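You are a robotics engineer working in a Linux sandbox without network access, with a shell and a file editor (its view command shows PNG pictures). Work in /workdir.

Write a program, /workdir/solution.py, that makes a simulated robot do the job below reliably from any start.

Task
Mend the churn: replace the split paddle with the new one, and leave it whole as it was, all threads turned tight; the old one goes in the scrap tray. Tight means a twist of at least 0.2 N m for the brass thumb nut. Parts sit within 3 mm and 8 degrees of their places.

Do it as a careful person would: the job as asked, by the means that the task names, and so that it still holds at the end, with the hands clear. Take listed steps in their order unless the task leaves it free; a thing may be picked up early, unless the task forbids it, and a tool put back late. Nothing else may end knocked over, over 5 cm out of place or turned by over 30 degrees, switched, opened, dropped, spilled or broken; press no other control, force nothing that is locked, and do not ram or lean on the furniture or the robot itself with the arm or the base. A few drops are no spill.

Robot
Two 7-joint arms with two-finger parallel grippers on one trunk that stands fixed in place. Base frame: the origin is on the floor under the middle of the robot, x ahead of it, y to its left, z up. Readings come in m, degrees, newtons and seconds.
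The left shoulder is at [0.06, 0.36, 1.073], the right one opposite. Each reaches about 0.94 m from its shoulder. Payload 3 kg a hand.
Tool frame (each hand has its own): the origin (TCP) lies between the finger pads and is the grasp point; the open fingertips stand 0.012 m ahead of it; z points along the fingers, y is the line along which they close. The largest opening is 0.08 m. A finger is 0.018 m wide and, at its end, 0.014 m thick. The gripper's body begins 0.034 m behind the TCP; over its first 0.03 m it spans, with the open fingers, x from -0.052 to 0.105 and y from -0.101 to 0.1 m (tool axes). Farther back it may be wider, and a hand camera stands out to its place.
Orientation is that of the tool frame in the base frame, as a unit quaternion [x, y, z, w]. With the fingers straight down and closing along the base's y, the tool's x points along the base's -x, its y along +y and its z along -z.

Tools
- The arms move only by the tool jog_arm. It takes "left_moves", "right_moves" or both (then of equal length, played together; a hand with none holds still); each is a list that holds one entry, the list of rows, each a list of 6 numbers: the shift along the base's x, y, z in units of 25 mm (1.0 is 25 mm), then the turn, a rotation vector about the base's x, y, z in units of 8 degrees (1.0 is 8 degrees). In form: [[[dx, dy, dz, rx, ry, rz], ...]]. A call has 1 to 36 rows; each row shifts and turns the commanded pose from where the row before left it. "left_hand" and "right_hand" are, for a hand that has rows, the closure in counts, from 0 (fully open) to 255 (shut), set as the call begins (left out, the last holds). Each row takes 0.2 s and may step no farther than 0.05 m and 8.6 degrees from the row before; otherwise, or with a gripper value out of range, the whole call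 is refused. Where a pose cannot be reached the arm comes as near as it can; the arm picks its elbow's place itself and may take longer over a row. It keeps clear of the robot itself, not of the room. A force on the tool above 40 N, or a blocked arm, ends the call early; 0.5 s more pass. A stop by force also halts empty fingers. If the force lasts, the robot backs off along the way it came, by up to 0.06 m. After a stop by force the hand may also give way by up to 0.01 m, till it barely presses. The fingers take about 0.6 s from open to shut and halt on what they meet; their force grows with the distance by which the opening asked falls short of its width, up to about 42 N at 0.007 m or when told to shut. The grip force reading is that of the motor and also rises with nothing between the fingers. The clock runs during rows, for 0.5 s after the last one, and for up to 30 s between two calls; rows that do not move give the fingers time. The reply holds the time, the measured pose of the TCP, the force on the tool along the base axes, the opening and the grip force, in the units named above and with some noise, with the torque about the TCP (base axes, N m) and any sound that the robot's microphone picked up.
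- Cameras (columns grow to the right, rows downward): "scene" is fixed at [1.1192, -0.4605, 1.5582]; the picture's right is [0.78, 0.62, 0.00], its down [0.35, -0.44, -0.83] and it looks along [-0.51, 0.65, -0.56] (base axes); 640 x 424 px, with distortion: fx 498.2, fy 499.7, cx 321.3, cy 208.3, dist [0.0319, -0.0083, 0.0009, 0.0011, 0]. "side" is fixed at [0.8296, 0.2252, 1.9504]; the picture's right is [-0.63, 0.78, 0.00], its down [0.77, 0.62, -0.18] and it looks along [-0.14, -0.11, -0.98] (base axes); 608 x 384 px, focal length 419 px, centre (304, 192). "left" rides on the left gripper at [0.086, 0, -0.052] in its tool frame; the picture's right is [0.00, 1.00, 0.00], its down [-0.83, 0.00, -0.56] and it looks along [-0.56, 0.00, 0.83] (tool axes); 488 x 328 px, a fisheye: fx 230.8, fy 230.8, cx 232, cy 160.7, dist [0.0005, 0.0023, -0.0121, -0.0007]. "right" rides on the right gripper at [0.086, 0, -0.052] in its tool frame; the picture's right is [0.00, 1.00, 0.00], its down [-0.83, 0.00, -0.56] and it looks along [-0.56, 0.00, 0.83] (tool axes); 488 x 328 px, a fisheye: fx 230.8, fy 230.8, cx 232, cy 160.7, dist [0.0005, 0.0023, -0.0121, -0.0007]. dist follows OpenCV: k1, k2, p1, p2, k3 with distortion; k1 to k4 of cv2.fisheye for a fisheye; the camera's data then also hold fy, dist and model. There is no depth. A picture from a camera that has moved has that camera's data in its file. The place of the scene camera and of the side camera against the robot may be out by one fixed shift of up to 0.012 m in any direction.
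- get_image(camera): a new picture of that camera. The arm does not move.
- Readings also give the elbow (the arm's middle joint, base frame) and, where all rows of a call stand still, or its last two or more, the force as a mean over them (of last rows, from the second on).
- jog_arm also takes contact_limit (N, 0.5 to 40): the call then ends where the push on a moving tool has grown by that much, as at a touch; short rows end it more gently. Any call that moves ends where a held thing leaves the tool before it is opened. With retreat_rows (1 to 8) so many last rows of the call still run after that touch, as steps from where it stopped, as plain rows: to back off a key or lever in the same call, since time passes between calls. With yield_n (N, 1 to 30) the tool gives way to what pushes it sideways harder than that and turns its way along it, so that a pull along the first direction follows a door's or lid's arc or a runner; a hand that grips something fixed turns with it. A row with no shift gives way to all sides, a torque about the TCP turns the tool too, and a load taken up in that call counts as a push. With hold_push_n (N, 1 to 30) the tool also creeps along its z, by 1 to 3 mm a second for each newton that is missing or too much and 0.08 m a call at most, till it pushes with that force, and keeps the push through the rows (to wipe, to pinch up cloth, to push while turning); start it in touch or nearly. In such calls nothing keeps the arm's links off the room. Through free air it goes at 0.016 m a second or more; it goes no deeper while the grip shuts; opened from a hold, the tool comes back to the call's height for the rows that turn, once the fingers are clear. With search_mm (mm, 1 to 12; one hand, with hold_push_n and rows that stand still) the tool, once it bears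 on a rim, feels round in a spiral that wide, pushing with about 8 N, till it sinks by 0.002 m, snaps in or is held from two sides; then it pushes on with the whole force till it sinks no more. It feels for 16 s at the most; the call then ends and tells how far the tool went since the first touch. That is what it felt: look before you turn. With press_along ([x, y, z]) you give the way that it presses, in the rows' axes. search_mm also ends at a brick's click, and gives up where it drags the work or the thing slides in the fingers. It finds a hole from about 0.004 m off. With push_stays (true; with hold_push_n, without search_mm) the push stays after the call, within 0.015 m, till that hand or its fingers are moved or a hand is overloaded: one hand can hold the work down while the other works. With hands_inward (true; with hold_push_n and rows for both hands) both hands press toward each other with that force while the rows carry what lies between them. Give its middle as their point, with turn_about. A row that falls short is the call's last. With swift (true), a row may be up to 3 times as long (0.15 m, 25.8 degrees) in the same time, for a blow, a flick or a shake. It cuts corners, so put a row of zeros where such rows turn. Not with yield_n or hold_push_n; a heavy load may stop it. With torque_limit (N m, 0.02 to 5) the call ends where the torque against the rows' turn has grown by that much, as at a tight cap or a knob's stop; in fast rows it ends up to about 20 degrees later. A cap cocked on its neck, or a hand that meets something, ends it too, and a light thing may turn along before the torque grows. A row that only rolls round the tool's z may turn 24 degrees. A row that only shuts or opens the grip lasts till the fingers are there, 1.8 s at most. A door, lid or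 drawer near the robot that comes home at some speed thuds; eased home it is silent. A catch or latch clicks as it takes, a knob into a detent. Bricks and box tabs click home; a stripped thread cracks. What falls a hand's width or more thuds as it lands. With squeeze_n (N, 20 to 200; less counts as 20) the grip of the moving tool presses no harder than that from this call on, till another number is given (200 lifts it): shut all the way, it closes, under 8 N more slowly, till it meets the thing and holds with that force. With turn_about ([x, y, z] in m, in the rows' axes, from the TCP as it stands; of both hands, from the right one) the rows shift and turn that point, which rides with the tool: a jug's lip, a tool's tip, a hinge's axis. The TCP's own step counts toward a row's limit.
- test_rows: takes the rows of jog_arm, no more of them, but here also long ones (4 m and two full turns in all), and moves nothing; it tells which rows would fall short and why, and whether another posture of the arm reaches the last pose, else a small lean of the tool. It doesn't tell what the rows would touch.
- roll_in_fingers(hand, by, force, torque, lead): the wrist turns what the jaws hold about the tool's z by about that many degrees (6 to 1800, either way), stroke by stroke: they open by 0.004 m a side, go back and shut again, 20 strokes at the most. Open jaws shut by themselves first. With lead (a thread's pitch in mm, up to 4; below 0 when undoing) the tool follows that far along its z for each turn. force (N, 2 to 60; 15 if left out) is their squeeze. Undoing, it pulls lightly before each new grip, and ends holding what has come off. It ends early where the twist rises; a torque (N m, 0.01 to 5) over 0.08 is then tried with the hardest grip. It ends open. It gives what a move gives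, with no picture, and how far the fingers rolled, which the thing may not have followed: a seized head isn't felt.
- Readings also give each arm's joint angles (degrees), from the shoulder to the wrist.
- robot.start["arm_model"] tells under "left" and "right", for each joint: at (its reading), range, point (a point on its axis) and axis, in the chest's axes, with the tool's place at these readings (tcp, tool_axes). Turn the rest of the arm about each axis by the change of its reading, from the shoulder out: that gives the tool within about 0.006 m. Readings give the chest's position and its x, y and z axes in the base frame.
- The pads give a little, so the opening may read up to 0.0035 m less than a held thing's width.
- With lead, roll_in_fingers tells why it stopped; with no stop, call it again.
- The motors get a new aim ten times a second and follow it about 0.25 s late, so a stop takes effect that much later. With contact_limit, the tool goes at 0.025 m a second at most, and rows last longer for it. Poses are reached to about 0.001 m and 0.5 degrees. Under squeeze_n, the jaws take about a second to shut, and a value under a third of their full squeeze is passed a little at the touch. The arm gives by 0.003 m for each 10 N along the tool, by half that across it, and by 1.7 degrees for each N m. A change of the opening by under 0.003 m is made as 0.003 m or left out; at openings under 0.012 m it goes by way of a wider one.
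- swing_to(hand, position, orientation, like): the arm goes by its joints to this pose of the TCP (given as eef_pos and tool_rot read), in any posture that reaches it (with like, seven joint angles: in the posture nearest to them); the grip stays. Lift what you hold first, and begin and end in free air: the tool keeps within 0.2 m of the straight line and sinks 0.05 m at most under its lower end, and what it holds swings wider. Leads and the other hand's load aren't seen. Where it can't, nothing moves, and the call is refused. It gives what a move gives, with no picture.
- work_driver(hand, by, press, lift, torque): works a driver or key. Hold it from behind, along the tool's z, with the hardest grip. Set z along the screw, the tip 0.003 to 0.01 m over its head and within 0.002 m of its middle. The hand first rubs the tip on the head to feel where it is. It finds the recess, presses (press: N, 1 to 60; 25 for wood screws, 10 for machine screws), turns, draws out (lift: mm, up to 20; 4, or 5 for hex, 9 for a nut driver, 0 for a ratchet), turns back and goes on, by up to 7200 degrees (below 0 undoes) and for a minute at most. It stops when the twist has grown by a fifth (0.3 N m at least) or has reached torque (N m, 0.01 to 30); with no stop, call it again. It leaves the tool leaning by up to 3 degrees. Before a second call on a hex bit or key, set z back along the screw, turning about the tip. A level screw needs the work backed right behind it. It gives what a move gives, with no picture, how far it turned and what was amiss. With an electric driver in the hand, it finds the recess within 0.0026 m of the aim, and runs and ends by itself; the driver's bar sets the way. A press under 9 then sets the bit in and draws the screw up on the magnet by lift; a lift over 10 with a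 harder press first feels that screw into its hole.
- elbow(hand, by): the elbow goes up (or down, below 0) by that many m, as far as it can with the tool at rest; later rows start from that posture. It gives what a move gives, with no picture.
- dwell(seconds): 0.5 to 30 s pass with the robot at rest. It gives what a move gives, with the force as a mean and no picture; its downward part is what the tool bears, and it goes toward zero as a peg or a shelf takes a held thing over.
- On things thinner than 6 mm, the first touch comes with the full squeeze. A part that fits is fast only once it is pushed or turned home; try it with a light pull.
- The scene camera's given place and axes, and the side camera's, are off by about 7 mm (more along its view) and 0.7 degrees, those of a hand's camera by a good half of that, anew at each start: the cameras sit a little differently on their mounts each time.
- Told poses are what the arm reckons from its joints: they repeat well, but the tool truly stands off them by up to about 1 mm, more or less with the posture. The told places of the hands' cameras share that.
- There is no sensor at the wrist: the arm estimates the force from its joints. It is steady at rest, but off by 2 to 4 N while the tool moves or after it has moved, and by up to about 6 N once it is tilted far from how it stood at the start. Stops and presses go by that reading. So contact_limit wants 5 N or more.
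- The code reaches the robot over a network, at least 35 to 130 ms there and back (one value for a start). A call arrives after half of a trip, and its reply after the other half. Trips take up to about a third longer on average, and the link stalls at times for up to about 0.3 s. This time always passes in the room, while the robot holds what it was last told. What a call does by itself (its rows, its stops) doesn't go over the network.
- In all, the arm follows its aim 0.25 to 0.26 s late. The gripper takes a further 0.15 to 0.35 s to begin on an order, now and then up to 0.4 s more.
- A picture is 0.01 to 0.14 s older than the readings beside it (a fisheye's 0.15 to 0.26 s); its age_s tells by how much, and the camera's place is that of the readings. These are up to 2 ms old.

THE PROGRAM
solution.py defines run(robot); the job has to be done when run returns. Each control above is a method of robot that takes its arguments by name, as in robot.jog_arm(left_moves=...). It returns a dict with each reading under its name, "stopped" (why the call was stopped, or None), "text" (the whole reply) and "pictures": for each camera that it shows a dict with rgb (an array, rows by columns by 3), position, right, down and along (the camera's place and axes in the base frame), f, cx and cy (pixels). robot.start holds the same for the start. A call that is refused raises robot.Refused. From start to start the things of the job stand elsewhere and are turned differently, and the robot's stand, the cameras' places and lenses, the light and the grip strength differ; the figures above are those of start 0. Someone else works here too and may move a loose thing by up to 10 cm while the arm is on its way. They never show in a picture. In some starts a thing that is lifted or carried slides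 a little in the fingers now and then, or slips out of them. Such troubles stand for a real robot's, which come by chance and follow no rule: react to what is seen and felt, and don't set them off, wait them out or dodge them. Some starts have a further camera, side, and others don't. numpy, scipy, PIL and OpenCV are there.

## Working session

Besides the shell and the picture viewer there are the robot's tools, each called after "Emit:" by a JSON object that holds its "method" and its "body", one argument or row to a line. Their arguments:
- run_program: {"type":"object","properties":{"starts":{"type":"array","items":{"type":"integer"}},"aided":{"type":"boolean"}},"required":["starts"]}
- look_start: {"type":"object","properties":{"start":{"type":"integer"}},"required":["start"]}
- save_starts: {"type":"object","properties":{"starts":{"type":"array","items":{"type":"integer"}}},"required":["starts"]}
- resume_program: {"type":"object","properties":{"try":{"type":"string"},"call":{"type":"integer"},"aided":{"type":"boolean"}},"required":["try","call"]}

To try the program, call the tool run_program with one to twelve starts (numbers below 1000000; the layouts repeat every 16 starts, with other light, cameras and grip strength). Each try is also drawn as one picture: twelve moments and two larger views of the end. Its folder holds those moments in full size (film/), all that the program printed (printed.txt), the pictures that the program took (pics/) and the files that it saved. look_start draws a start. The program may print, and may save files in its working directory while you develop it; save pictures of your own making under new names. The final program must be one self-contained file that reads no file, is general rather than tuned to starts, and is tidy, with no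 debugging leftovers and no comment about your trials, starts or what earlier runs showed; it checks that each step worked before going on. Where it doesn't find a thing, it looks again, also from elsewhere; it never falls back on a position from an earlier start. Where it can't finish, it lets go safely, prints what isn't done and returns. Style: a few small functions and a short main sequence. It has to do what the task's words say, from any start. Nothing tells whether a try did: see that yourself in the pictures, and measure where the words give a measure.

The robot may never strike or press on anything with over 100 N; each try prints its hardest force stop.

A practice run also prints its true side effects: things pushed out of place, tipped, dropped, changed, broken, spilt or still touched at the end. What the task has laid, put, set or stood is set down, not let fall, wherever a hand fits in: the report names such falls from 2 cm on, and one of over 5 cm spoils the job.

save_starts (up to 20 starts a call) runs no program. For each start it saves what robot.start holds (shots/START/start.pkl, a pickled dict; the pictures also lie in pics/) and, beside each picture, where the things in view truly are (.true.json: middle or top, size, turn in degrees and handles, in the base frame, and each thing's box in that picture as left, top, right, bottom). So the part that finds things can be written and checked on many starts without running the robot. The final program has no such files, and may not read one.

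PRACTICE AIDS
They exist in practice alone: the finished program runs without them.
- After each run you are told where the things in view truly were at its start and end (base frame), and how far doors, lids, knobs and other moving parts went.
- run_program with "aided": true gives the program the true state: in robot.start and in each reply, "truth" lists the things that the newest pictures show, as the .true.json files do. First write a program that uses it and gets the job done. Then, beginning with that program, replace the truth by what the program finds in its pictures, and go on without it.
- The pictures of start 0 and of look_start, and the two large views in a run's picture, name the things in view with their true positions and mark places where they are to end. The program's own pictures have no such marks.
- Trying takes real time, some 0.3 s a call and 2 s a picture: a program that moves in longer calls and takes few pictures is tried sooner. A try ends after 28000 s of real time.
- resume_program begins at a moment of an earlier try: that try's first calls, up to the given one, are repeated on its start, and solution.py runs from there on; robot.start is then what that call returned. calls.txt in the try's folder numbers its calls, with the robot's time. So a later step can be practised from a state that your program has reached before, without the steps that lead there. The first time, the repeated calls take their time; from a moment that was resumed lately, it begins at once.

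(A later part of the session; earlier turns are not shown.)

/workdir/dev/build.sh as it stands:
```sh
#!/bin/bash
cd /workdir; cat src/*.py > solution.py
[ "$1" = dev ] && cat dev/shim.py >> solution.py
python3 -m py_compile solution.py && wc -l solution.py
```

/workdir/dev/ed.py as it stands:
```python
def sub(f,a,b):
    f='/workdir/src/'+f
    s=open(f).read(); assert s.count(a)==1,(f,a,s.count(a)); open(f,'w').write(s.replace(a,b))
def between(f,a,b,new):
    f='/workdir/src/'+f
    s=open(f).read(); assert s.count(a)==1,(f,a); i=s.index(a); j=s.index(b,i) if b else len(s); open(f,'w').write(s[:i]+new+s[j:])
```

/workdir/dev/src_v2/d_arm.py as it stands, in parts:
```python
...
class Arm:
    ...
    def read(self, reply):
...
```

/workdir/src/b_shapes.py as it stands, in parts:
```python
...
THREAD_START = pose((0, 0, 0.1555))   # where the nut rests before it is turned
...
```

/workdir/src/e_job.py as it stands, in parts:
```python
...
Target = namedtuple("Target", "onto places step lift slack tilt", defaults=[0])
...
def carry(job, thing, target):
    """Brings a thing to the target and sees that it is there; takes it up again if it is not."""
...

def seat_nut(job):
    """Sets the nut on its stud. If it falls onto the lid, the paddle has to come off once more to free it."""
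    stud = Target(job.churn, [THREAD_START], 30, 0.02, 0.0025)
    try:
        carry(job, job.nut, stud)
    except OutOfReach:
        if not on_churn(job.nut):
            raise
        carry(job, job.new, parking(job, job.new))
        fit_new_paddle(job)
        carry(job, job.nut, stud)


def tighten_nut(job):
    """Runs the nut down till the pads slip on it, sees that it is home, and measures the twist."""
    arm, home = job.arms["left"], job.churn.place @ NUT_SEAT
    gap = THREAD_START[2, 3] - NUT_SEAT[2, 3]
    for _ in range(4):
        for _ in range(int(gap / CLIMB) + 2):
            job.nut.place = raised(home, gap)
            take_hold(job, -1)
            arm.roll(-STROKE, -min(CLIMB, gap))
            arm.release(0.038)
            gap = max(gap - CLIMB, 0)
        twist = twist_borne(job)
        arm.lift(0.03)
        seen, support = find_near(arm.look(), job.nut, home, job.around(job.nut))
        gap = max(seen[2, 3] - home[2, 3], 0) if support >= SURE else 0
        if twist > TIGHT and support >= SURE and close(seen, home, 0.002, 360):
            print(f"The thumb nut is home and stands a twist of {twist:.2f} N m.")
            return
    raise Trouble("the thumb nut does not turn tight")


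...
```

```bash
cd /workdir; cat src/a_head.py src/b_shapes.py src/d_arm.py
```

```text
"""Mend the churn: undo the thumb nut, scrap the split paddle, fit the new one and turn the nut tight.

The parts are found by laying edge models over the hand cameras' pictures.
Poses are 4 x 4 matrices in the base frame; a part's origin is the middle of its foot.
"""
from collections import namedtuple
from copy import copy
from itertools import product, tee

import cv2
import numpy as np
from numpy.linalg import inv, norm
from scipy.spatial.transform import Rotation

MM = 0.001
TABLE_Z = 0.86
WORKSPACE = np.array([(0.50, 0.95), (-0.40, 0.50)])   # the x and y range in which the churn is looked for
MID_BENCH = np.array([(0.64, 0.92), (-0.30, 0.50)])   # mostly bare wood, wherever the churn stands
BENCH = np.array([(-0.10, 0.30), (-0.45, 0.45)])      # the bench's top, counted from the churn


class Trouble(Exception):
    """A step that cannot be finished."""


class OutOfReach(Trouble):
    """A thing lies where neither hand gets at it."""


class Slipped(Trouble):
    """The thing that was carried has left the fingers."""


# ---------------------------------------------------------------- poses

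def pose(place=(0, 0, 0), yaw=0.0, pitch=0.0, roll=0.0):
    T = np.eye(4)
    T[:3, :3] = Rotation.from_euler("ZYX", [yaw, pitch, roll], degrees=True).as_matrix()
    T[:3, 3] = place
    return T


def nudge(steps):
    """Poses from rows of a shift (mm) and a rotation vector (degrees)."""
    steps = np.asarray(steps, float)
    T = np.tile(np.eye(4), steps.shape[:-1] + (1, 1))
    T[..., :3, :3] = Rotation.from_rotvec(steps[..., 3:], degrees=True).as_matrix()
    T[..., :3, 3] = steps[..., :3] * MM
    return T


def apply(T, points):
    return points @ T[..., :3, :3].swapaxes(-1, -2) + T[..., None, :3, 3]


def raised(T, height):
    return pose((0, 0, height)) @ T


def heading(T):
    """The yaw of a pose, read from its y axis so that a pitch leaves it as it is."""
    return np.degrees(np.arctan2(-T[0, 1], T[1, 1]))


def tilt(T):
    return np.degrees(np.arccos(np.clip(T[2, 2], -1, 1)))


def turn_between(A, B):
    """The rotation vector, in degrees about the base's axes, that takes A to B."""
    return Rotation.from_matrix(B[:3, :3] @ A[:3, :3].T).as_rotvec(degrees=True)


def close(A, B, distance, angle):
    return norm(A[:3, 3] - B[:3, 3]) < distance and norm(turn_between(A, B)) < angle


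DOWN = pose(pitch=180)   # fingers straight down, the camera on the robot's side


# ---------------------------------------------------------------- shapes (in mm)

# edges: rows of a point and its edge's direction; solid: a test for inside; bulk: the blocks to keep clear of.
Shape = namedtuple("Shape", "edges solid bulk", defaults=[()])
# A rectangle with these half sides, widened by the rounding and hollow up to the bore.
Block = namedtuple("Block", "top length width rounding x y bottom bore", defaults=[0] * 7)


def line(a, b, count):
    a, b = np.array(a, float), np.array(b, float)
    share = np.linspace(0.1, 0.9, count)[:, None]
    return np.hstack([a + (b - a) * share, np.tile((b - a) / norm(b - a), (count, 1))])


def ring(radius, z, count):
    angle = np.arange(count) * 2 * np.pi / count
    c, s, level = np.cos(angle), np.sin(angle), np.zeros(count)
    return np.c_[radius * c, radius * s, level + z, -s, c, level]


def mirrored(axes, *edges):
    """The edges with their mirror images across each of the named axes."""
    edges = np.vstack(edges)
    for axis in axes:
        edges = np.vstack([edges, edges * np.tile([-1 if name == axis else 1 for name in "xyz"], 2)])
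    return edges


def fourfold(*edges):
    edges = mirrored("xy", *edges)
    return np.vstack([edges, edges[:, [1, 0, 2, 4, 3, 5]]])


def paddle_solid(x, y, z):
    near, far = np.minimum(abs(x), abs(y)), np.maximum(abs(x), abs(y))
    corner = np.hypot(np.maximum(far - 35, 0), np.maximum(abs(z - 22) - 14, 0))
    return (far > 5.8) & ((far < 12.6) & (abs(z - 22) < 21.6) | (near < 2.5) & (corner < 7.2))


def nut_solid(x, y, z):
    radius = np.hypot(x, y)
    return (abs(z - 9) < 8.75) & (radius > 4.3) & (radius < np.interp(z, (5.5, 6.3, 17.2, 18), (9.7, 13.7, 13.7, 12.7)))


def churn_solid(x, y, z):
    handle = (x > 66) & (x < 106) & (np.hypot(y - 56, z - 45) < 7)
    x, y, radius = abs(x), abs(y), np.hypot(x, y)
    lid = (radius < 51.8) & (z > 72.3) & (z < np.where(radius > 49.3, 85.7, 75))
    clamps = (x < 12) & (y > 46.6) & (y < 62.8) & (abs(z - 87) < 1.3)
    posts = (x < 35) & (y > 35) & (y < 62) & (z < 72)
    return handle | lid | clamps | posts | (np.maximum(x, y) < 4.5) & (z < 160)


def tray_solid(x, y, z):
    return (abs(x) < 79) & (abs(y) < 69) & (z < np.where((abs(x) > 75) | (abs(y) > 65), 21, 3))


def hand_shape(opening):
    """The dark finger pads, and all of the hand that the camera cannot see past."""
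    gap = opening / MM / 2

    def solid(x, y, z):
        out, flare = abs(y) - gap, np.clip(-8 - z, 0, 14)
        fingers = (abs(x) < 10) & (z < 10.5) & (z > -36) & (out > 0.7 * flare - 0.5) & (out < 15.5 + flare)
        return fingers | (abs(x) < 22) & (z < -33) & (z > -100)

    return Shape(mirrored("y", line((9.4, gap + 1, 8.2), (9.4, gap + 9.4, 8.2), 8),
                          line((9.4, gap + 9.4, -5), (9.4, gap + 9.4, 8.2), 12),
                          line((-7.6, gap + 1, -7.05), (-7.6, gap + 8.15, -7.05), 7),
                          line((-7.6, gap + 8.15, -7.05), (9.4, gap + 8.15, -7.05), 10)), solid)


PADDLE = Shape(fourfold(line((13, 3, 44), (13, 13, 44), 3), line((13, 3, 0), (13, 13, 0), 3),
                        line((13, 13, 0), (13, 13, 44), 4), line((5.5, 0, 44), (5.5, 5.5, 44), 3),
                        line((13, 2.9, 44), (36, 2.9, 44), 7), line((13, 2.9, 0.4), (36, 2.9, 0.4), 7),
                        line((43, 2.9, 7), (43, 2.9, 37), 7), line((39.3, 2.9, 42.8), (41.8, 2.9, 40.3), 2),
                        line((39.3, 2.9, 1.4), (41.8, 2.9, 3.9), 2), line((40.7, 0, 2.3), (40.7, 2, 2.3), 2)),
               paddle_solid, [Block(44, 40, 0, 3), Block(44, 0, 40, 3), Block(44, 13, 13)])
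NUT = Shape(np.vstack([ring(13, 18, 40), ring(14, 17.2, 40), ring(4, 18, 28), ring(14, 6.3, 40), ring(10, 0, 28),
                       ring(4, 0, 28)]), nut_solid, [Block(18, rounding=14)])
CRANK = np.vstack([line((64, 48.5, 45), (107, 48.5, 45), 12), line((64, 63.5, 45), (107, 63.5, 45), 12),
                   line((107, 50, 45), (107, 62, 45), 4), line((63, 5, 48), (63, 47, 48), 10)])
CHURN = Shape(np.vstack([ring(52.2, 86, 64), ring(49, 86, 64), ring(52.2, 72, 64), CRANK, mirrored(
    "xy", line((12.3, 46.2, 88.7), (12.3, 63.2, 88.7), 5), line((0, 63.2, 88.7), (12.3, 63.2, 88.7), 3),
    line((0, 46.2, 88.7), (12.3, 46.2, 88.7), 3), line((50.3, 0, 10), (50.3, 75.1, 10), 12),
    line((0, 75.1, 10), (50.3, 75.1, 10), 8))]), churn_solid,
    [Block(10, 50, 75), Block(72, 35, 62), Block(72, rounding=53, bottom=70), Block(86, rounding=53, bottom=70, bore=49.3),
     Block(89, 13, 9.5, y=55.5), Block(89, 13, 9.5, y=-55.5), Block(80, rounding=10), Block(160, rounding=6),
     Block(52, 0, 30, 7, 60, 28, bottom=36), Block(54, 18, 0, 9, 84, 56, bottom=36)])
TRAY = Shape(mirrored("xy", line((80, 0, 22), (80, 62, 22), 12), line((0, 70, 22), (72, 70, 22), 14),
                      line((80, 0, 1), (80, 62, 1), 12), line((0, 70, 1), (72, 70, 1), 14)),
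             tray_solid, [Block(4, 80, 70), *[Block(22, 2.5, 70, x=x) for x in (-77.5, 77.5)],
                          *[Block(22, 80, 2.5, y=y) for y in (-67.5, 67.5)]])

PADDLE_SEAT = pose((0, 0, 0.104))   # in the churn's frame
NUT_SEAT = pose((0, 0, 0.148))
THREAD_START = pose((0, 0, 0.1555))   # where the nut rests before it is turned
PITCH = 1.25 * MM


def joined(*parts):
    """One shape from pairs of a shape and its pose; the poses only shift upward."""
    lifts = [(shape, T[2, 3] / MM) for shape, T in parts]
    return Shape(np.vstack([shape.edges + [0, 0, lift, 0, 0, 0] for shape, lift in lifts]),
                 lambda x, y, z: np.any([shape.solid(x, y, z - lift) for shape, lift in lifts], axis=0))


WHOLE_CHURN = joined((CHURN, pose()), (PADDLE, PADDLE_SEAT), (NUT, NUT_SEAT))


def blocks(points, placed):
    """For each block of the placed shapes: how far the points lie beside, above and below it."""
    for shape, T in placed:
        x, y, z = np.moveaxis(apply(inv(T), points) / MM, -1, 0)
        for block in shape.bulk:
            off = np.hypot(np.maximum(abs(x - block.x) - block.length, 0), np.maximum(abs(y - block.y) - block.width, 0))
            yield np.maximum(off - block.rounding, block.bore - off) * MM, (z - block.top) * MM, (block.bottom - z) * MM


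def clearance(points, placed):
    """How far each point is from the nearest of the placed shapes."""
    gap = np.full(points.shape[:-1], np.inf)
    for beside, above, below in blocks(points, placed):
        gap = np.minimum(gap, np.hypot(np.maximum(beside, 0), np.maximum(np.maximum(above, below), 0)))
    return gap


def ground(places, placed):
    """How high over these places of the bench a fallen thing would lie; the churn's lid is the highest floor."""
    level = np.zeros(places.shape[:-1])
    for beside, above, _ in blocks(places, placed):
        level = np.where((beside <= 0) & (-above < 0.078), np.maximum(level, -above), level)
    return level


def standing(shape, T):
    """The shape turned as in T, with its middle over the origin and its lowest point at height 0."""
    points = apply(T, shape.edges[:, :3] * MM)
    return pose(-np.r_[apply(T, middle(shape))[0, :2], points[:, 2].min()]) @ T


def middle(shape):
    return np.array([[0, 0, shape.edges[:, 2].max() / 2 * MM]])
# ---------------------------------------------------------------- the arms

TRAVEL_Z = TABLE_Z + 0.22    # of an empty hand's TCP
CLEAR_Z = TABLE_Z + 0.175    # of a load's lowest point: just over the spindle
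WRIST_REACH = 0.719          # from the shoulder
TWIST = 147                  # how far the last joint may turn to either side of its middle


def lattice(xs, ys, zs):
    return np.stack(np.meshgrid(xs, ys, zs), -1).reshape(-1, 3) * MM


PALM = np.vstack([lattice((-28, -14, 0, 14, 28), np.linspace(-100, 100, 17), [-34]),
                  lattice((-28, 28), np.linspace(-100, 100, 17), (-50, -66, -82, -105)),
                  lattice((-52, -40), (-25, -12, 0, 12, 25), (-43, -58, -73, -90, -110)),
                  lattice((42, 56, 70, 84, 97), (-25, -12, 0, 12, 25), [-47]),
                  lattice((56, 80, 105), (-25, 0, 25), (-62, -80))])


def fingers(opening):
    gap = opening / MM / 2
    left = np.vstack([lattice((-9, 0, 9), gap + np.array([0, 7, 14]), (12, 4, -5)),
                      lattice((-9, 9), gap + np.array([4, 13, 22]), [-15]), lattice((-9, 9), gap + np.array([9, 29]), [-25])])
    return np.vstack([left, left * (1, -1, 1)])


def headroom(points, placed=()):
    """The least gap between the points and the bench or the placed shapes."""
    height = points[..., 2].min() - TABLE_Z
    return min(height, clearance(points, placed).min()) if height > 0 else height


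def hand_room(T, opening, placed=()):
    """The same for the hand in one or many poses; the fingers need but a third of the palm's gap."""
    return min(3 * headroom(apply(T, fingers(opening)), placed), headroom(apply(T, PALM), placed))


class Arm:
    """One arm with its last readings, the pose it was last told (aim) and its newest picture."""

    def __init__(self, robot, side):
        self.robot, self.side, self.sign = robot, side, 1 if side == "left" else -1
        self.shoulder = np.add(robot.start["chest position"], robot.start["arm_model"][side]["point"][1])
        self.rest = pose((0.42, 0.42 * self.sign, 1.25)) @ DOWN
        self.mount, self.wood, self.load = MOUNT, 0, None
        self.read(robot.start)
        self.aim = self.tool
        self.view = View(robot.start["pictures"][side], self.tool, self.opening, self.mount, self.wood)

    def read(self, reply):
        self.tool = pose(reply[self.side + "_eef_pos"])
        self.tool[:3, :3] = Rotation.from_quat(reply[self.side + "_tool_rot"]).as_matrix()
        self.opening, self.stopped = reply[self.side + "_gripper_width"], reply["stopped"]
        self.twist = reply[self.side + "_ft_torque"][2]
        if self.load and self.is_empty(reply) and self.is_empty(self.robot.dwell(seconds=0.5)):
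            thing, self.load, self.aim = self.load, None, self.tool
            raise Slipped(f"the {thing.name} slipped out of the fingers")

    def is_empty(self, reply):
        return reply[self.side + "_gripper_force"] < 5 or reply[self.side + "_gripper_width"] < 0.003

    def look(self):
        picture = self.robot.get_image(camera=self.side)["pictures"][self.side]
        self.view = View(picture, self.tool, self.opening, self.mount, self.wood)
        return self.view

    def middle_yaw(self, T):
        """The hand's yaw at this place with the last joint in the middle of its range."""
        x, y, _ = T[:3, 3] - self.shoulder
        return np.degrees(np.arctan2(y, x)) - 45 * self.sign

    def numbers(self, T):
        """Place, yaw, pitch and roll of a hand that points down; the yaw is counted from the middle yaw."""
        R, middle = (T @ DOWN)[:3, :3], self.middle_yaw(T)
        yaw, pitch, roll = np.degrees(np.arctan2([R[1, 0], -R[2, 0], R[2, 1]], [R[0, 0], norm(R[2, 1:]), R[2, 2]]))
        return np.r_[T[:3, 3], middle + (yaw - middle + 180) % 360 - 180, pitch, roll]

    def wrist(self, T):
        flange = T[:3, 3] - 0.207 * T[:3, 2]
        back = np.cross(T[:3, 2], np.cross(self.shoulder - flange, T[:3, 2]))
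        return flange + 0.088 * back / norm(back)

    def spare_reach(self, T):
        return WRIST_REACH - norm(self.wrist(T) - self.shoulder)

    def within_reach(self, T):
        """The pose, drawn toward the shoulder as far as it has to be."""
        for _ in range(3):
            way = (self.shoulder - T[:3, 3]) * (1, 1, 0)
            T = pose(way / norm(way) * max(0.008 - self.spare_reach(T), 0)) @ T
        return T

    def above(self, T):
        """The pose from which the hand travels; a load is lifted no higher than it has to be."""
        rise = TRAVEL_Z - T[2, 3]
        if self.load:
            points = np.vstack([PALM, apply(inv(self.held.pose), self.load.shape.edges[:, :3] * MM)])
            rise = CLEAR_Z - apply(T, points)[:, 2].min()
        return self.within_reach(raised(T, max(rise, 0)))

    def can_work(self, T, opening, lift, placed, margin):
        """Whether the hand can come down to this pose with a margin, the last stretch (lift) straight."""
        if T[2, 2] > -0.33 or hand_room(T, opening) <= margin:
            return False
        top, twist = raised(T, lift), abs(self.numbers(T)[3] - self.middle_yaw(T))
        if min(self.spare_reach(T), self.spare_reach(top), (TWIST + 12 - twist) * MM) < margin:
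            return False
        wrist = self.wrist(T)
        limb = np.vstack([np.linspace(T[:3, 3] - 0.16 * T[:3, 2], wrist, 4),
                          np.linspace(wrist, wrist + 0.3 * (self.shoulder - wrist), 8)])
        if min(headroom(limb, placed) - 0.06, hand_room(T, opening, placed)) <= margin:
            return False
        way = self.path(T, top, 0.012) + self.path(top, self.above(top), 0.012)
        return hand_room(np.array(way), opening, placed) > margin

    def path(self, A, B, step):
        a, b = self.numbers(A), self.numbers(B)
        count = int(np.ceil(max(norm(b[:3] - a[:3]) / step, norm(b[3:] - a[3:]) / 7.5, 1e-6)))
        return [pose(x[:3], *x[3:]) @ DOWN for x in np.linspace(a, b, count + 1)[1:]]

    def follow(self, path, opening=None, **options):
        """Plays a path of poses; False if the arm was stopped on the way."""
        if opening is not None:
            options[self.side + "_hand"] = round(255 * (1 - opening / 0.08))
        for first in range(0, len(path), 36):
            steps = [self.aim, *path[first:first + 36]]
            rows = [np.r_[(B - A)[:3, 3] / 0.025, turn_between(A, B) / 8].tolist() for A, B in zip(steps, steps[1:])]
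            self.aim = steps[-1]
            self.read(self.robot.jog_arm(**{self.side + "_moves": [rows]}, **options))
            if self.stopped or "hold_push_n" in options or not close(self.aim, self.tool, 0.007, 4):
                self.aim = self.tool
            if self.stopped:
                return False
        return True

    def travel(self, goal, opening=None):
        """Goes to the goal, by way of the travel height unless it is near."""
        for _ in range(3):
            path, near = [], close(self.aim, goal, 0.03, 15)
            if not near:
                start, end = self.above(self.aim), self.above(goal)
                path = self.path(self.aim, start, 0.035) + [self.above(T) for T in self.path(start, end, 0.035)]
            path += self.path((path or [self.aim])[-1], goal, 0.03) + [goal]
            if self.follow(path, opening) and close(self.tool, goal, 0.005, 3):
                return
            self.aim = self.tool
        raise Trouble(f"the {self.side} arm does not get to its place")

    def settle(self, goal, tolerance):
        """Goes to a goal nearby and takes out what the arm falls short by."""
        if not close(self.aim, goal, 0.3 * MM, 0.2):
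            self.follow(self.path(self.aim, goal, 0.02))
        for _ in range(3):
            if close(self.tool, goal, tolerance, 0.8):
                return
            aim = self.numbers(self.aim) + 0.7 * (self.numbers(goal) - self.numbers(self.tool))
            self.follow(self.path(self.aim, pose(aim[:3], *aim[3:]) @ DOWN, 0.02))

    def feel(self, rise, force):
        """Goes straight up (or down) till something resists; False if it does."""
        return self.follow(self.path(self.aim, raised(self.aim, rise), 0.005), contact_limit=force)

    def lower(self, height, slack):
        """Feels its way down to a height of the TCP; whether it came within slack of it."""
        for _ in range(2):
            self.feel(height - self.tool[2, 3], 8)
            if self.tool[2, 3] < height + slack:
                return True
        return False

    def lift(self, rise):
        self.follow(self.path(self.aim, raised(self.aim, rise), 0.02))

    def roll(self, angle, rise=0.0, **options):
        """Turns the hand about the upright through its TCP; False if it was stopped."""
        shares = np.linspace(0, 1, int(abs(angle) // 23) + 2)[1:]
        place = self.aim[:3, 3]
        return self.follow([pose(place + (0, 0, rise * s), angle * s) @ pose(-place) @ self.aim for s in shares],
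                           **options)

    def grip(self, width):
        """Shuts the fingers; whether they have met something of this width."""
        self.follow([self.aim], opening=0)
        return abs(self.opening - width) < 0.0035

    def carry(self, thing, grip):
        """Takes the gripped thing as its load, and eases the jaws so that they cannot snap it away if it slips."""
        self.load, self.held = thing, grip
        if self.opening > 0.015:
            self.follow([self.aim], self.opening - 0.0016)

    def release(self, opening):
        self.load = None
        for _ in range(3):
            self.follow([self.aim], opening)
            if self.opening > opening - 0.004:
                return
        raise Trouble(f"the {self.side} hand does not open")
```

```bash
cd /workdir; cat src/c_vision.py; cat dev/shim.py; cat dev/lg.sh
```

```text
# ---------------------------------------------------------------- seeing

MOUNT = pose((0.086, 0, -0.0523), pitch=-34.25) @ pose(yaw=90)   # a hand camera in its tool's frame
SIGHT_STEPS = np.r_[0.8, 1.6, 3:130:2.5][:, None] * MM   # from a point toward the camera
CELL = 0.004                                             # of the bench's top view
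HAND_STEPS = np.r_[55:120:5][:, None] * MM               # from the camera toward a point
GLARE = 235                                              # a green value above which a colour is washed out
SURE = 0.54                                              # the share of a thing's edges that has to show


class View:
    """A hand camera's picture, with the pose and the opening of its hand and the bench's colour in that camera."""

    def __init__(self, picture, tool, opening, mount, wood):
        self.lens, self.tool, self.hand, self.mount, self.wood = picture, tool, hand_shape(opening), mount, wood
        self.image = cv2.GaussianBlur(picture["rgb"].astype(np.float32), (0, 0), 0.6)
        self.edge_maps = {}

    @property
    def camera(self):
        return self.tool @ self.mount

    def pixels(self, points):
        """Where points that are given in the camera's frame show in the picture."""
        x, y, z = np.moveaxis(points, -1, 0)
        off = np.hypot(x, y) + 1e-9
        angle = np.minimum(np.arctan2(off, z), 1.3)
        scale = angle * np.polyval(np.r_[self.lens["dist"][::-1], 1], angle * angle) / off
        return np.stack([self.lens["cx"] + self.lens["f"] * x * scale,
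                         self.lens["cy"] + self.lens["fy"] * y * scale], -1)

    def shows(self, pixels):
        u, v = np.moveaxis(pixels, -1, 0)
        rows, columns = self.image.shape[:2]
        return ((u > 2) & (u < columns - 3) & (v > 2) & (v < rows - 3)
                & (np.hypot(u - self.lens["cx"], v - self.lens["cy"]) < 1.02 * self.lens["f"]))

    def sample(self, pixels):
        return cv2.remap(self.image, pixels.astype(np.float32), None, cv2.INTER_CUBIC,
                         borderMode=cv2.BORDER_REPLICATE)

    def outline(self, edges, in_camera):
        """Each edge point's pixel and the edge's normal there."""
        at = self.pixels(apply(in_camera, edges[:, :3] * MM))
        along = self.pixels(apply(in_camera, (edges[:, :3] + 0.1 * edges[:, 3:]) * MM)) - at
        return at, along[..., ::-1] * [-1, 1] / (norm(along, axis=-1, keepdims=True) + 1e-9)

    def in_sight(self, points, others=()):
        """Which points show in the picture, hidden neither by the hand nor by the placed shapes."""
        eye = self.camera[:3, 3]
        length = norm(points - eye, axis=-1)[..., None, None]
        way = (points - eye)[..., None, :] / length
        seen = self.shows(self.pixels(apply(inv(self.camera), points)))
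        for shape, T, steps in [(self.hand, self.tool, np.minimum(HAND_STEPS, length)),
                                *[(shape, T, np.maximum(length - SIGHT_STEPS, 0.02)) for shape, T in others]]:
            seen &= ~shape.solid(*np.moveaxis(apply(inv(T), eye + way * steps) / MM, -1, 0)).any(axis=-1)
        return seen

    def visible(self, shape, T, others=(), stride=1):
        edges = shape.edges[::stride]
        if shape is self.hand:
            return edges
        return edges[self.in_sight(apply(T, edges[:, :3] * MM), [(shape, T), *others])]

    def edge_map(self, blur):
        """How clear an edge lies near each pixel, for twelve directions of its normal."""
        if 0 not in self.edge_maps:
            level = np.log(self.image + 25)
            gx, gy = (cv2.Sobel(level, -1, *order, scale=1 / 8) for order in ((1, 0), (0, 1)))
            xx, xy, yy = (gx * gx).sum(2), (gx * gy).sum(2), (gy * gy).sum(2)
            slopes = [np.sqrt(np.abs(np.cos(a) ** 2 * xx + np.sin(2 * a) * xy + np.sin(a) ** 2 * yy))
                      for a in np.arange(12, dtype=np.float32) * np.float32(np.pi / 12)]
            clear = [np.maximum(slopes[i] - 1.7 * slopes[i - 6], 0) for i in range(12)]
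            self.edge_maps[0] = np.array([c / (c + 0.04) for c in clear])
        if blur not in self.edge_maps:
            self.edge_maps[blur] = np.array([cv2.GaussianBlur(m, (0, 0), blur) for m in self.edge_maps[0]])
        return self.edge_maps[blur]

    def blur(self, T, size):
        """The blur of the edge map that goes with a size (mm) at this pose."""
        return float(np.clip(round(size * MM * self.lens["f"] / norm((T - self.camera)[:3, 3])), 0.7, 4))

    def rate(self, edges, poses, blur):
        """How well the edge points lie on the picture's edges, for each of many poses."""
        at, normal = self.outline(edges, inv(self.camera) @ poses)
        seen = self.shows(at)
        u, v = np.moveaxis(np.rint(at * seen[..., None]).astype(int), -1, 0)
        way = np.rint(np.arctan2(normal[..., 1], normal[..., 0]) * 12 / np.pi).astype(int) % 12
        return (self.edge_map(blur)[way, v, u] * seen - 0.1).sum(-1) / np.sqrt(len(edges) + 10)

    def snap(self, edges, in_camera, reach):
        """The picture's edge within reach (pixels) of each edge point: its pixel, normal and weight."""
        at, normal = self.outline(edges, in_camera)
        offsets = np.arange(-reach - 1, reach + 1.1, 0.5)
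        across = at[:, None] + normal[:, None] * offsets[:, None]
        profile = np.mean([self.sample(across + side * (normal[:, ::-1] * [-1, 1])[:, None])
                           for side in (-1, 0, 1)], axis=0)
        slope = norm(profile[:, 2:] - profile[:, :-2], axis=2)
        before, peak, after = slope[:, :-2], slope[:, 1:-1], slope[:, 2:]
        weight = np.where((peak > before) & (peak >= after) & (peak > 4), peak / (peak + 12), 0)
        exact = offsets[2:-2] + 0.25 * np.clip((before - after) / np.minimum(before - 2 * peak + after, -1e-6), -1, 1)
        best = np.arange(len(at)), (weight * np.exp(-1.4 * (exact / reach) ** 2)).argmax(axis=1)
        return at + normal * exact[best][:, None], normal, weight[best] * self.shows(at)

    def colour(self, points):
        """The log colour at rows of points, counted from the wood's colour."""
        return np.log(np.maximum(self.sample(self.pixels(apply(inv(self.camera), points))), 0) + 8) - self.wood

    def bringing_out(self, cue):
        """The same view with the outline of one colour added, and all that is far from this colour blurred away."""
        view = copy(self)
        tint = np.clip(cue(np.log(self.image + 8) - self.wood) / 0.12, 0, 1).astype(np.float32)
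        view.tint = cv2.GaussianBlur(cv2.morphologyEx(tint, cv2.MORPH_OPEN, np.ones((3, 3))), (0, 0), 0.8)
        near = cv2.GaussianBlur(cv2.dilate(view.tint, np.ones((7, 7))), (0, 0), 2)[..., None]
        view.image = np.dstack([near * self.image + (1 - near) * cv2.GaussianBlur(self.image, (0, 0), 8), 30 * view.tint])
        view.edge_maps = {}
        return view

    def silhouette(self, shape, T):
        """Points that face the camera over a shape and just around it, and which of them the shape covers."""
        size, centre = norm(shape.edges[:, :3] * MM - middle(shape), axis=1).max(), middle(shape)[0]
        sight = centre - (inv(T) @ self.camera)[:3, 3]
        card = np.dstack(np.mgrid[-1.3:1.3:29j, -1.3:1.3:29j]) @ np.linalg.svd([sight])[2][1:] * size
        depths = np.linspace(-1, 1, 36)[:, None] * size / norm(sight)
        rays = centre + card[:, :, None] + (sight + card)[:, :, None] * depths
        covered = shape.solid(*np.moveaxis(rays / MM, -1, 0)).any(axis=-1)
        near = cv2.dilate(covered.astype(np.uint8), np.ones((5, 5))) > 0
        return apply(T, centre + card[near]), covered[near]

    def overlap(self, shape, T, shifts, others=()):
        """How well a shape's silhouette agrees with the colour that was brought out, for each shift of its pose."""
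        points, covered = self.silhouette(shape, T)
        seen = self.in_sight(points, others) if others else np.ones(len(points), bool)
        moves = self.pixels(apply(inv(self.camera), apply(T, middle(shape)) + np.vstack([(0, 0, 0), shifts])))
        at = self.pixels(apply(inv(self.camera), points)) + (moves[1:] - moves[0])[:, None]
        u, v = np.moveaxis(np.rint(at * self.shows(at)[..., None]).astype(int), -1, 0)
        tint = self.tint[v, u] * self.shows(at) * seen
        bare = (1 - tint) * np.where(seen, 1, 0.5) * np.where(self.image[v, u, 1] > GLARE, 0.2, 1)
        return tint @ covered / (tint.sum(axis=1) + bare @ covered)

    def top_view(self, area, height, others, floors=()):
        """An area at a height over the bench or floors: each cell's place and colour, and whether it shows well."""
        x, y = np.meshgrid(np.arange(*area[0], CELL), np.arange(*area[1], CELL), indexing="ij")
        places = np.dstack([x, y, np.full_like(x, TABLE_Z)])
        places[..., 2] += ground(places, floors) + height
        sight = self.camera[:3, 3] - places
        seen = self.in_sight(places) & (sight[..., 2] > 0.38 * norm(sight, axis=-1))
        near = clearance(places, others) < 0.15
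        seen[near] &= self.in_sight(places[near], others)
        return places, self.colour(places), seen


def search(view, shape, guesses, span, others=(), pivot=pose()):
    """The best pose within span (mm and degrees, at the pivot) of any of the guesses, from coarse to fine."""
    dice, span = np.random.default_rng(0), np.array(span, float)
    for keep in (4, 2, 1):
        found = []
        for guess in guesses:
            edges = view.visible(shape, guess, others, stride=len(shape.edges) // 250 + 1)
            trials = guess @ pivot @ nudge(dice.uniform(-1, 1, (500, 6)) * span) @ inv(pivot)
            marks = view.rate(edges, trials, view.blur(guess, 0.07 * span[:3].max()))
            found.append((marks.max(), trials[marks.argmax()]))
        guesses = [T for _, T in sorted(found, key=lambda pair: -pair[0])[:keep]]
        span = span * 0.33
    return guesses[0]


def adjust(sightings, in_camera, doubt):
    """Least squares on edges: the numbers x for which in_camera(x) lays each sighting on its picture.

    A sighting is a view with edge points; doubt is how far each number may plausibly be from zero.
    Also gives the share of the edge points that the pictures bear out.
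    """
    doubt = np.array(doubt, float)
    free = np.flatnonzero(doubt)
    x = np.zeros(len(doubt))
    for reach in (4, 3, 2, 1.5, 1.5):
        snaps = [view.snap(edges, T, reach) for (view, edges), T in zip(sightings, in_camera(x))]
        target, normal, weight = (np.concatenate(part) for part in zip(*snaps))

        def misses(numbers):
            at = [view.pixels(apply(T, edges[:, :3] * MM)) for (view, edges), T in zip(sightings, in_camera(numbers))]
            return ((np.concatenate(at) - target) * normal).sum(axis=1)

        miss = misses(x)
        slope = np.stack([misses(x + 0.001 * step) - miss for step in np.diag(doubt)[free]], axis=1) / 0.001
        step = np.zeros(len(free))
        for _ in range(6):
            trust = weight / (1 + ((miss + slope @ step) / (0.3 * reach)) ** 2)
            step = -np.linalg.solve(slope.T @ (slope * trust[:, None]) + np.eye(len(free)),
                                    slope.T @ (trust * miss) + x[free] / doubt[free])
        x[free] += step * doubt[free]
    return x, np.mean((weight > 0.35) & (abs(misses(x)) < 0.8))


def refine(view, shape, T, doubt, others=(), pivot=pose()):
    """A shape's exact pose near T, and the share of its edges that the picture bears out."""
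    edges = view.visible(shape, T, others)
    if len(edges) < 45:
        return T, 0.0
    x, support = adjust([(view, edges)], lambda x: [inv(view.camera) @ T @ pivot @ nudge(x) @ inv(pivot)], doubt)
    return T @ pivot @ nudge(x) @ inv(pivot), support


def mount_from_fingers(view):
    """How the camera truly sits on the hand, from where the finger pads show."""
    starts = [view.tool @ nudge([x, y, z, 0, 0, 0]) for x in (-12, 0, 12) for y in (-12, 0, 12) for z in (-12, 0, 12)]
    seeming = search(view, view.hand, starts, (7, 7, 7, 0, 0, 0))
    rough = inv(seeming) @ view.camera
    x, support = adjust([(view, view.hand.edges)], lambda x: [inv(rough @ nudge(x))], (4, 4, 4, 0.3, 0.3, 0.3))
    return rough @ nudge(x), support


def wood_colour(view):
    """The log colour of the bench, of which the picture has to show much."""
    _, colour, seen = view.top_view(MID_BENCH, 0, ())
    return view.wood + np.percentile(colour[seen], 60, axis=0)


# The colour cues take a log colour relative to the bench's wood.
def darkness(c):
    return np.clip(-c[..., 1] - 0.4, 0, 0.6) * (c[..., 2] - c[..., 0] < 0.7)


def weathered(c):
    return np.clip(-c[..., 1] - 0.42, 0, 0.25) * (abs(c[..., 2] - c[..., 0] - 0.18) < 0.18)


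def orange(c):
    redder, yellower = c[..., 0] - c[..., 1], c[..., 1] - c[..., 2]
    return np.clip(redder + yellower - 0.15, 0, 0.4) * (redder > 0.06) * (redder < yellower + 0.16)


def brassy(c):
    return np.clip(c[..., 1] - c[..., 2] - np.maximum(c[..., 0] - c[..., 1], 0.15), 0, 0.5)


def blue(c):
    return np.clip(c[..., 2] - c[..., 0] - 0.2, 0, 0.5)


class Thing:
    """Something on the bench: how it looks, how it is held, and where it was last seen.

    The cue, height and radius describe its patch of colour. Yaws are the turns worth trying while it stands;
    once it has fallen it may also lie in one of the rests, or lean on something in one of the leans.
    """

    def __init__(self, name, shape, cue, height, radius, yaws, rests=(), leans=(), grips=(), seat=None):
        self.name, self.shape, self.grips, self.seat = name, shape, grips, seat
        self.cue, self.height, self.radius = cue, height, radius
        self.stands = [pose(yaw=yaw) for yaw in yaws]
        self.rests, self.leans = ([standing(shape, T) for T in poses] for poses in (rests, leans))
        self.area, self.place, self.fallen = WORKSPACE, None, False
        self.refuted = []   # where it seemed to be, till a closer look showed otherwise


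def likely_places(view, thing, others):
    """The places on the bench where the thing's colour stands out, the likeliest first."""
    places, colour, seen = view.top_view(thing.area, thing.height, others, others if thing.fallen else ())
    cue = (thing.cue(colour) * seen).astype(np.float32)
    patch, surround = (cv2.GaussianBlur(cue, (0, 0), width * thing.radius / CELL) for width in (0.5, 2))
    stride = int(thing.radius / 0.036) + 1
    places, cue = places[::stride, ::stride].reshape(-1, 3), (patch - surround)[::stride, ::stride].ravel()
    cue[clearance(places, others) < 0.007] = 0
    for T in thing.refuted:
        cue[norm(places[:, :2] - apply(T, middle(thing.shape))[0, :2], axis=1) < 1.5 * thing.radius] = 0
    return places[np.argsort(-cue)[:np.sum(cue > max(0.015, 0.2 * cue.max()))]] - (0, 0, thing.height)


def marks_at(view, shape, stance, places):
    """How well a shape's edges fit in one stance at each of many places, and these poses."""
    poses = np.array([stance] * len(places))
    poses[:, :3, 3] += places
    edges = view.visible(shape, poses[0], (), len(shape.edges) // 320 + 1)
    return view.rate(edges, poses, view.blur(poses[0], 2.5)), poses


def shortlist(thing, fits, count):
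    """The best few of the marked poses that differ from each other."""
    best = []
    for _, T in sorted(fits, key=lambda fit: -fit[0])[:3000]:
        if len(best) < count and not any(
                norm((T - other)[:3, 3]) < 0.4 * thing.radius and T[:3, 2] @ other[:3, 2] > 0.9 for other in best):
            best.append(T)
    return best


def find(view, thing, others):
    """The pose of a thing, where it was or anywhere else on the bench, and how well the picture bears it out."""
    return (find_fallen if thing.fallen else find_standing)(view, thing, others)


def inside(shape, T, edges):
    return apply(T, 0.75 * edges[None, :, :3] * MM + 0.25 * middle(shape))


def sunk(thing, T, others):
    """The share of a thing that would lie within other things."""
    return np.mean(clearance(inside(thing.shape, T, thing.shape.edges), others) == 0)


def find_standing(view, thing, others):
    """As find, by its edges, for a thing that stands upright."""
    known = find_near(view, thing, thing.place, others) if thing.place is not None else (None, 0)
    if known[1] > SURE + 0.1:
        return known
    places, marked = likely_places(view, thing, others)[:1500], []
    for stance in thing.stands if len(places) else ():
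        marked += zip(*marks_at(view, thing.shape, stance, places))
    fits = [find_near(view, thing, T, others) for T in shortlist(thing, marked, 4)]
    best, top_mark = (None, 0), 0
    for fit in [known] + [fit for fit in fits if sunk(thing, fit[0], others) < 0.1]:
        if fit[1] >= SURE:
            edges = view.visible(thing.shape, fit[0], others)
            mark = view.rate(edges, fit[0], 0) * (1.05 if fit is known else 1)
            if mark > top_mark and thing.cue(view.colour(inside(thing.shape, fit[0], edges))).mean() > 0.07:
                best, top_mark = fit, mark
    return best


def find_fallen(view, thing, others):
    """As find, by its silhouette and its edges, for a thing that may lie any way up."""
    view, places, patches = view.bringing_out(thing.cue), likely_places(view, thing, others), []
    while len(places) and len(patches) < 4:
        near = norm(places - places[0], axis=1) < 1.2 * thing.radius
        patches, places = patches + [places[near]], places[~near]
    guesses = [(thing.place, 0)] if thing.place is not None else []
    for stances, count, doubt in ((thing.stands, 2, 0), (thing.rests, 3, 0.02), (thing.leans, 4, 0.1)):
        marked = []
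        for patch, stance in product(patches, stances):
            overlaps = view.overlap(thing.shape, pose(patch[0]) @ stance, patch - patch[0])
            best = np.argsort(-overlaps)[:12]
            if overlaps.max() > 0.3:
                marks, poses = marks_at(view, thing.shape, stance, patch[best])
                marked += zip(overlaps[best] + 0.1 * marks, poses)
        guesses += [(T, doubt) for T in shortlist(thing, marked, count)]
    best, top_mark = (None, 0), 0.88
    for guess, doubt in guesses:
        T, support = find_near(view, thing, guess, others)
        overlap = view.overlap(thing.shape, T, [(0, 0, 0)], others)[0]
        mark = support + 0.5 * overlap - doubt
        if mark > top_mark and overlap > 0.3 and (guess is thing.place or sunk(thing, T, others) < 0.35):
            best, top_mark = (T, max(support, SURE)), mark
    return best


def find_near(view, thing, guess, others):
    """As find, for a thing that lies close to the guess; a fallen one may lean on what it touches."""
    def fit(T, span, doubt):
        pivot = inv(T) @ pose(apply(T, middle(thing.shape))[0], heading(T))
        free = np.array([1, 1, 1, thing.shape is not NUT, 1, thing.shape is not NUT or abs(T[2, 2]) < 0.98])
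        rough = search(view, thing.shape, [T] * 2, span * free, others, pivot)
        return refine(view, thing.shape, rough, doubt * free, others, pivot)

    resting = fit(guess, (12, 12, 1, 0, 0, 10), (3, 3, 1, 0, 0, 5))
    if not thing.fallen:
        return resting
    leaning, support = fit(resting[0], (5, 5, 6, 13, 13, 8), (3, 3, 3, 5, 5, 5))
    propped = clearance(apply(leaning, thing.shape.edges[:, :3] * MM), others).min() < 0.004
    return (leaning, support) if support > resting[1] + (0.06 if propped else 0.15) else resting


def find_in_hand(view, thing, grip):
    """As find, for a held thing, which may have slid or tipped between the pads."""
    def fit(T):
        for _ in range(2):
            T, support = refine(view, thing.shape, T, (2, 0.4, 2, 0.5, 3, 2), pivot=grip)
        return T, support

    as_gripped = fit(view.tool @ inv(grip))
    if as_gripped[1] > 0.72:
        return as_gripped
    tipped = [view.tool @ nudge((0, 0, 0, 0, tip, 0)) @ inv(grip) for tip in range(-30, 31, 6)]
    slid = [fit(search(view, thing.shape, [T], (9, 0.5, 9, 0.5, 3, 4), pivot=grip)) for T in tipped]
    return max([as_gripped, *[(T, support - 0.03) for T, support in slid]], key=lambda found: found[1])


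def bare_wood(view, area, others):
    """The places on the bench, and how much bare wood lies around each."""
    places, colour, seen = view.top_view(area, 0, others)
    colour = cv2.GaussianBlur(colour, (0, 0), 1)
    plain = (np.ptp(colour, axis=2) < 0.22) & (np.hypot(*np.gradient(colour[..., 1])) < 0.045)
    bare = cv2.distanceTransform(np.pad(seen & plain, 1).astype(np.uint8), cv2.DIST_L2, 5)
    return places, bare[1:-1, 1:-1] * CELL




# ================= development shim
import pickle as _pk, time as _tm, traceback as _tb
np.set_printoptions(precision=4, suppress=True, linewidth=200)
_LOG=[]; _TR={}; _TXT=[]; _print=print; _N=[0,0.0]
def _log(*a): _TXT.append(' '.join(map(str,a)))
def print(*a):
    _log('>>>',*a); _print(f'#{_N[0]}',*a)
import warnings; warnings.simplefilter('ignore',UserWarning)
def _six(T): return np.r_[T[:3,3]/MM,Rotation.from_matrix(T[:3,:3]).as_euler('ZYX',degrees=True)].round(1).tolist()
def _flush():
    open('log.txt','w').write('\n'.join(_TXT)+'\n')
class _Spy:
    def __init__(s,r): s.r=r; s.start=r.start; s.Refused=r.Refused; s.n=0; s.last=r.start; s.t0=_tm.time()
    def __getattr__(s,name):
        f=getattr(s.r,name)
        def call(**k):
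            s.n+=1; _N[0]=s.n
            try: rep=f(**k)
            except s.r.Refused as e: _log('REFUSED',name,k,e); raise
            try: s.note(name,k,rep)
            except Exception: _log(_tb.format_exc())
            return rep
        return call
    def note(s,name,k,rep):
        side=k.get('camera') or k.get('hand') or ('left' if 'left_moves' in k else 'right')
        if side not in('left','right'): side='left'
        if side+'_eef_pos' not in rep: rep=dict(s.last,**rep)
        else: s.last=rep
        _N[1]=rep['time']
        T=pose(rep[side+'_eef_pos']); T[:3,:3]=Rotation.from_quat(rep[side+'_tool_rot']).as_matrix()
        kk={a:b for a,b in k.items() if not a.endswith('_moves')}
        rows=np.array(k.get(side+'_moves',[[]])[0]).reshape(-1,6)
        _log(f"#{s.n} t{rep['time']:.1f} {side[0].upper()} {name[:4]} n{len(rows)} d{(rows.sum(0)*[25,25,25,8,8,8]).round(1).tolist()} {kk} -> {_six(T@inv(DOWN))} F{rep[side+'_force']} T{rep[side+'_ft_torque']} w{rep[side+'_gripper_width']} g{rep[side+'_gripper_force']} q7 {rep[side+'_joint angles'][6]}".replace(', ',','), ('STOP '+rep['stopped'][:110]) if rep['stopped'] else '')
        ex=[l for l in rep['text'].split('\n') if l.strip() and not l.startswith(('right_','chest','left_','time','left joints','right joints','stopped'))]
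        if ex and name!='get_image': _log('      |',' | '.join(ex)[:700])
        if name=='get_image':
            _LOG.append(dict(n=s.n,side=k['camera'],pic=rep['pictures'][k['camera']],tool=T,w=rep[side+'_gripper_width'],truth=rep.get('truth')))
            _TR.clear(); _TR.update({t['name'].replace('brass ',''):t for t in rep.get('truth') or []})
            if _TR: _log('      truth',{n:(t.get('centre') or t.get('top'),t.get('yaw'),t.get('tilt')) for n,t in _TR.items() if any(w in n for w in('paddle','nut','scrap','churn'))})
def _wrap(name):
    f=globals()[name]
    def g(view,thing,*a):
        t=_tm.process_time(); r=f(view,thing,*a)
        if _D[0]==0 or name=='find':
            _log(f'      {name} {thing.name}:',None if r[0] is None else (_six(r[0]),'mid',(apply(r[0],middle(thing.shape))[0]/MM).round(1).tolist(),'tilt %.0f'%tilt(r[0])),'support %.2f cpu %.1f'%(r[1],_tm.process_time()-t))
            e=[e for e in _LOG if e['pic'] is view.lens]
            if e: e[0].setdefault('finds',[]).append(dict(f=name,thing=thing.name,r=r,mount=view.mount,guess=thing.place,fallen=thing.fallen,area=thing.area,others=[([n for n in('CHURN','TRAY','PADDLE','NUT') if globals()[n] is sh][0],T) for sh,T in a[-1]] if name!='find_in_hand' else a[0]))
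        return r
    def h(*a):
        _D[0]+=1
        try: return g(*a)
        finally: _D[0]-=1
    globals()[name]=h if name=='find' else g
_D=[0]
for _n in('find','find_near','find_in_hand'): _wrap(_n)
_plan=plan
def plan(job,thing,*a):
    t=_tm.process_time(); r=_plan(job,thing,*a)
    if r is None: _log('      plan NONE cpu %.1f'%(_tm.process_time()-t)); return r
    _log('      plan',r[0].side,'w',r[1].width,'open',r[2],'hand',_six(thing.place@r[1].pose@inv(DOWN)),'cpu %.1f'%(_tm.process_time()-t)); return r
def _step(f):
    def g(job):
        _log('=====',f.__name__); f(job)
        _log('   places',{t.name:_six(t.place) for t in(job.churn,job.tray,job.old,job.new,job.nut) if t.place is not None},'mount',_six(inv(MOUNT)@job.arms['left'].mount))
        _flush()
    g.__name__=f.__name__; return g
STEPS=tuple(_step(f) for f in STEPS)
_run=run
def run(robot):
    for side in('left','right'):
        T=pose(robot.start[side+'_eef_pos']); T[:3,:3]=Rotation.from_quat(robot.start[side+'_tool_rot']).as_matrix()
        if side in robot.start.get('pictures',{}): _LOG.insert(0,dict(n=0,side=side,pic=robot.start['pictures'][side],tool=T,w=robot.start[side+'_gripper_width'],truth=robot.start.get('truth')))
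    try: _run(_Spy(robot))
    except Exception: print(_tb.format_exc()[-600:])
    finally:
        _pk.dump(_LOG,open('log.pkl','wb')); _flush(); _print('robot time',_N[1])
#!/bin/bash
# lg.sh run from to thing
awk -v a="^#$2 " -v b="^#$3 " '$0~a{f=1} $0~b{f=0} f' /workdir/runs/$1/log.txt | grep -E "plan|find |truth|>>>|STOP|_hand': 255|${5:-zzzz}" | python3 -c "
import sys,re
p=None
for l in sys.stdin:
    l=l.rstrip()
    if 'truth' in l:
        m=re.search(r\"'$4[^']*': (\([^)]*\))\",l); l='   truth '+(m.group(1) if m else '-')
        if l==p: continue
        p=l
    l=re.sub(r' F\[.*\] w',' w',l); l=re.sub(r'find [a-z ]+: \(\[[^]]*\], .mid., ','find (',l); l=re.sub(r' +',' ',l)
    print(l[:150])
"
```

```bash
cd /workdir; python3 - <<'E'
exec(open('/workdir/dev/ed.py').read())
import re
p='src/e_job.py'; s=open(p).read()
a=s.index('def seat_nut(job):'); b=s.index('def tighten_nut(job):')
s=s[:a]+'''def seat_nut(job):
    carry(job, job.nut, Target(job.churn, [THREAD_START], 30, 0.02, 0.0025))


'''+s[b:]
open(p,'w').write(s)
E
dev/build.sh dev; time python3 dev/mock.py 16 2>&1 | tail -20
```

```text
1396 solution.py
The churn is mended.
9 churn [0.68 0.05] rel [ 0.171 -0.08 ] ('right', 21, 0.0368) t 306 calls 132 pics 14 room 0.012 cpu 2.2 []
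The thumb nut is home and stands a twist of 0.40 N m.
The churn is mended.
10 churn [0.68 0.1 ] rel [ 0.031 -0.248] ('right', 7, 0.0368) t 294 calls 130 pics 14 room 0.012 cpu 2.1 []
The thumb nut is home and stands a twist of 0.40 N m.
The churn is mended.
11 churn [0.68 0.1 ] rel [ 0.141 -0.194] ('right', 7, 0.0368) t 294 calls 130 pics 14 room 0.012 cpu 2.0 []
The thumb nut is home and stands a twist of 0.40 N m.
The churn is mended.
12 churn [0.63 0.2 ] rel [ 0.02  -0.113] ('right', 21, 0.0368) t 295 calls 130 pics 14 room 0.012 cpu 2.3 []
The thumb nut is home and stands a twist of 0.40 N m.
The churn is mended.
13 churn [0.68 0.05] rel [ 0.075 -0.136] ('right', 0, 0.0368) t 289 calls 130 pics 14 room 0.012 cpu 2.1 []
The thumb nut is home and stands a twist of 0.40 N m.
The churn is mended.
14 churn [0.68 0.05] rel [-0.023 -0.268] ('right', 0, 0.0368) t 294 calls 130 pics 14 room 0.012 cpu 2.1 []
The thumb nut is home and stands a twist of 0.40 N m.
The churn is mended.
15 churn [0.68 0.05] rel [ 0.055 -0.297] ('right', 0, 0.0368) t 305 calls 132 pics 14 room 0.012 cpu 2.1 []
real	0m33.903s
user	0m33.074s
sys	0m0.110s
```

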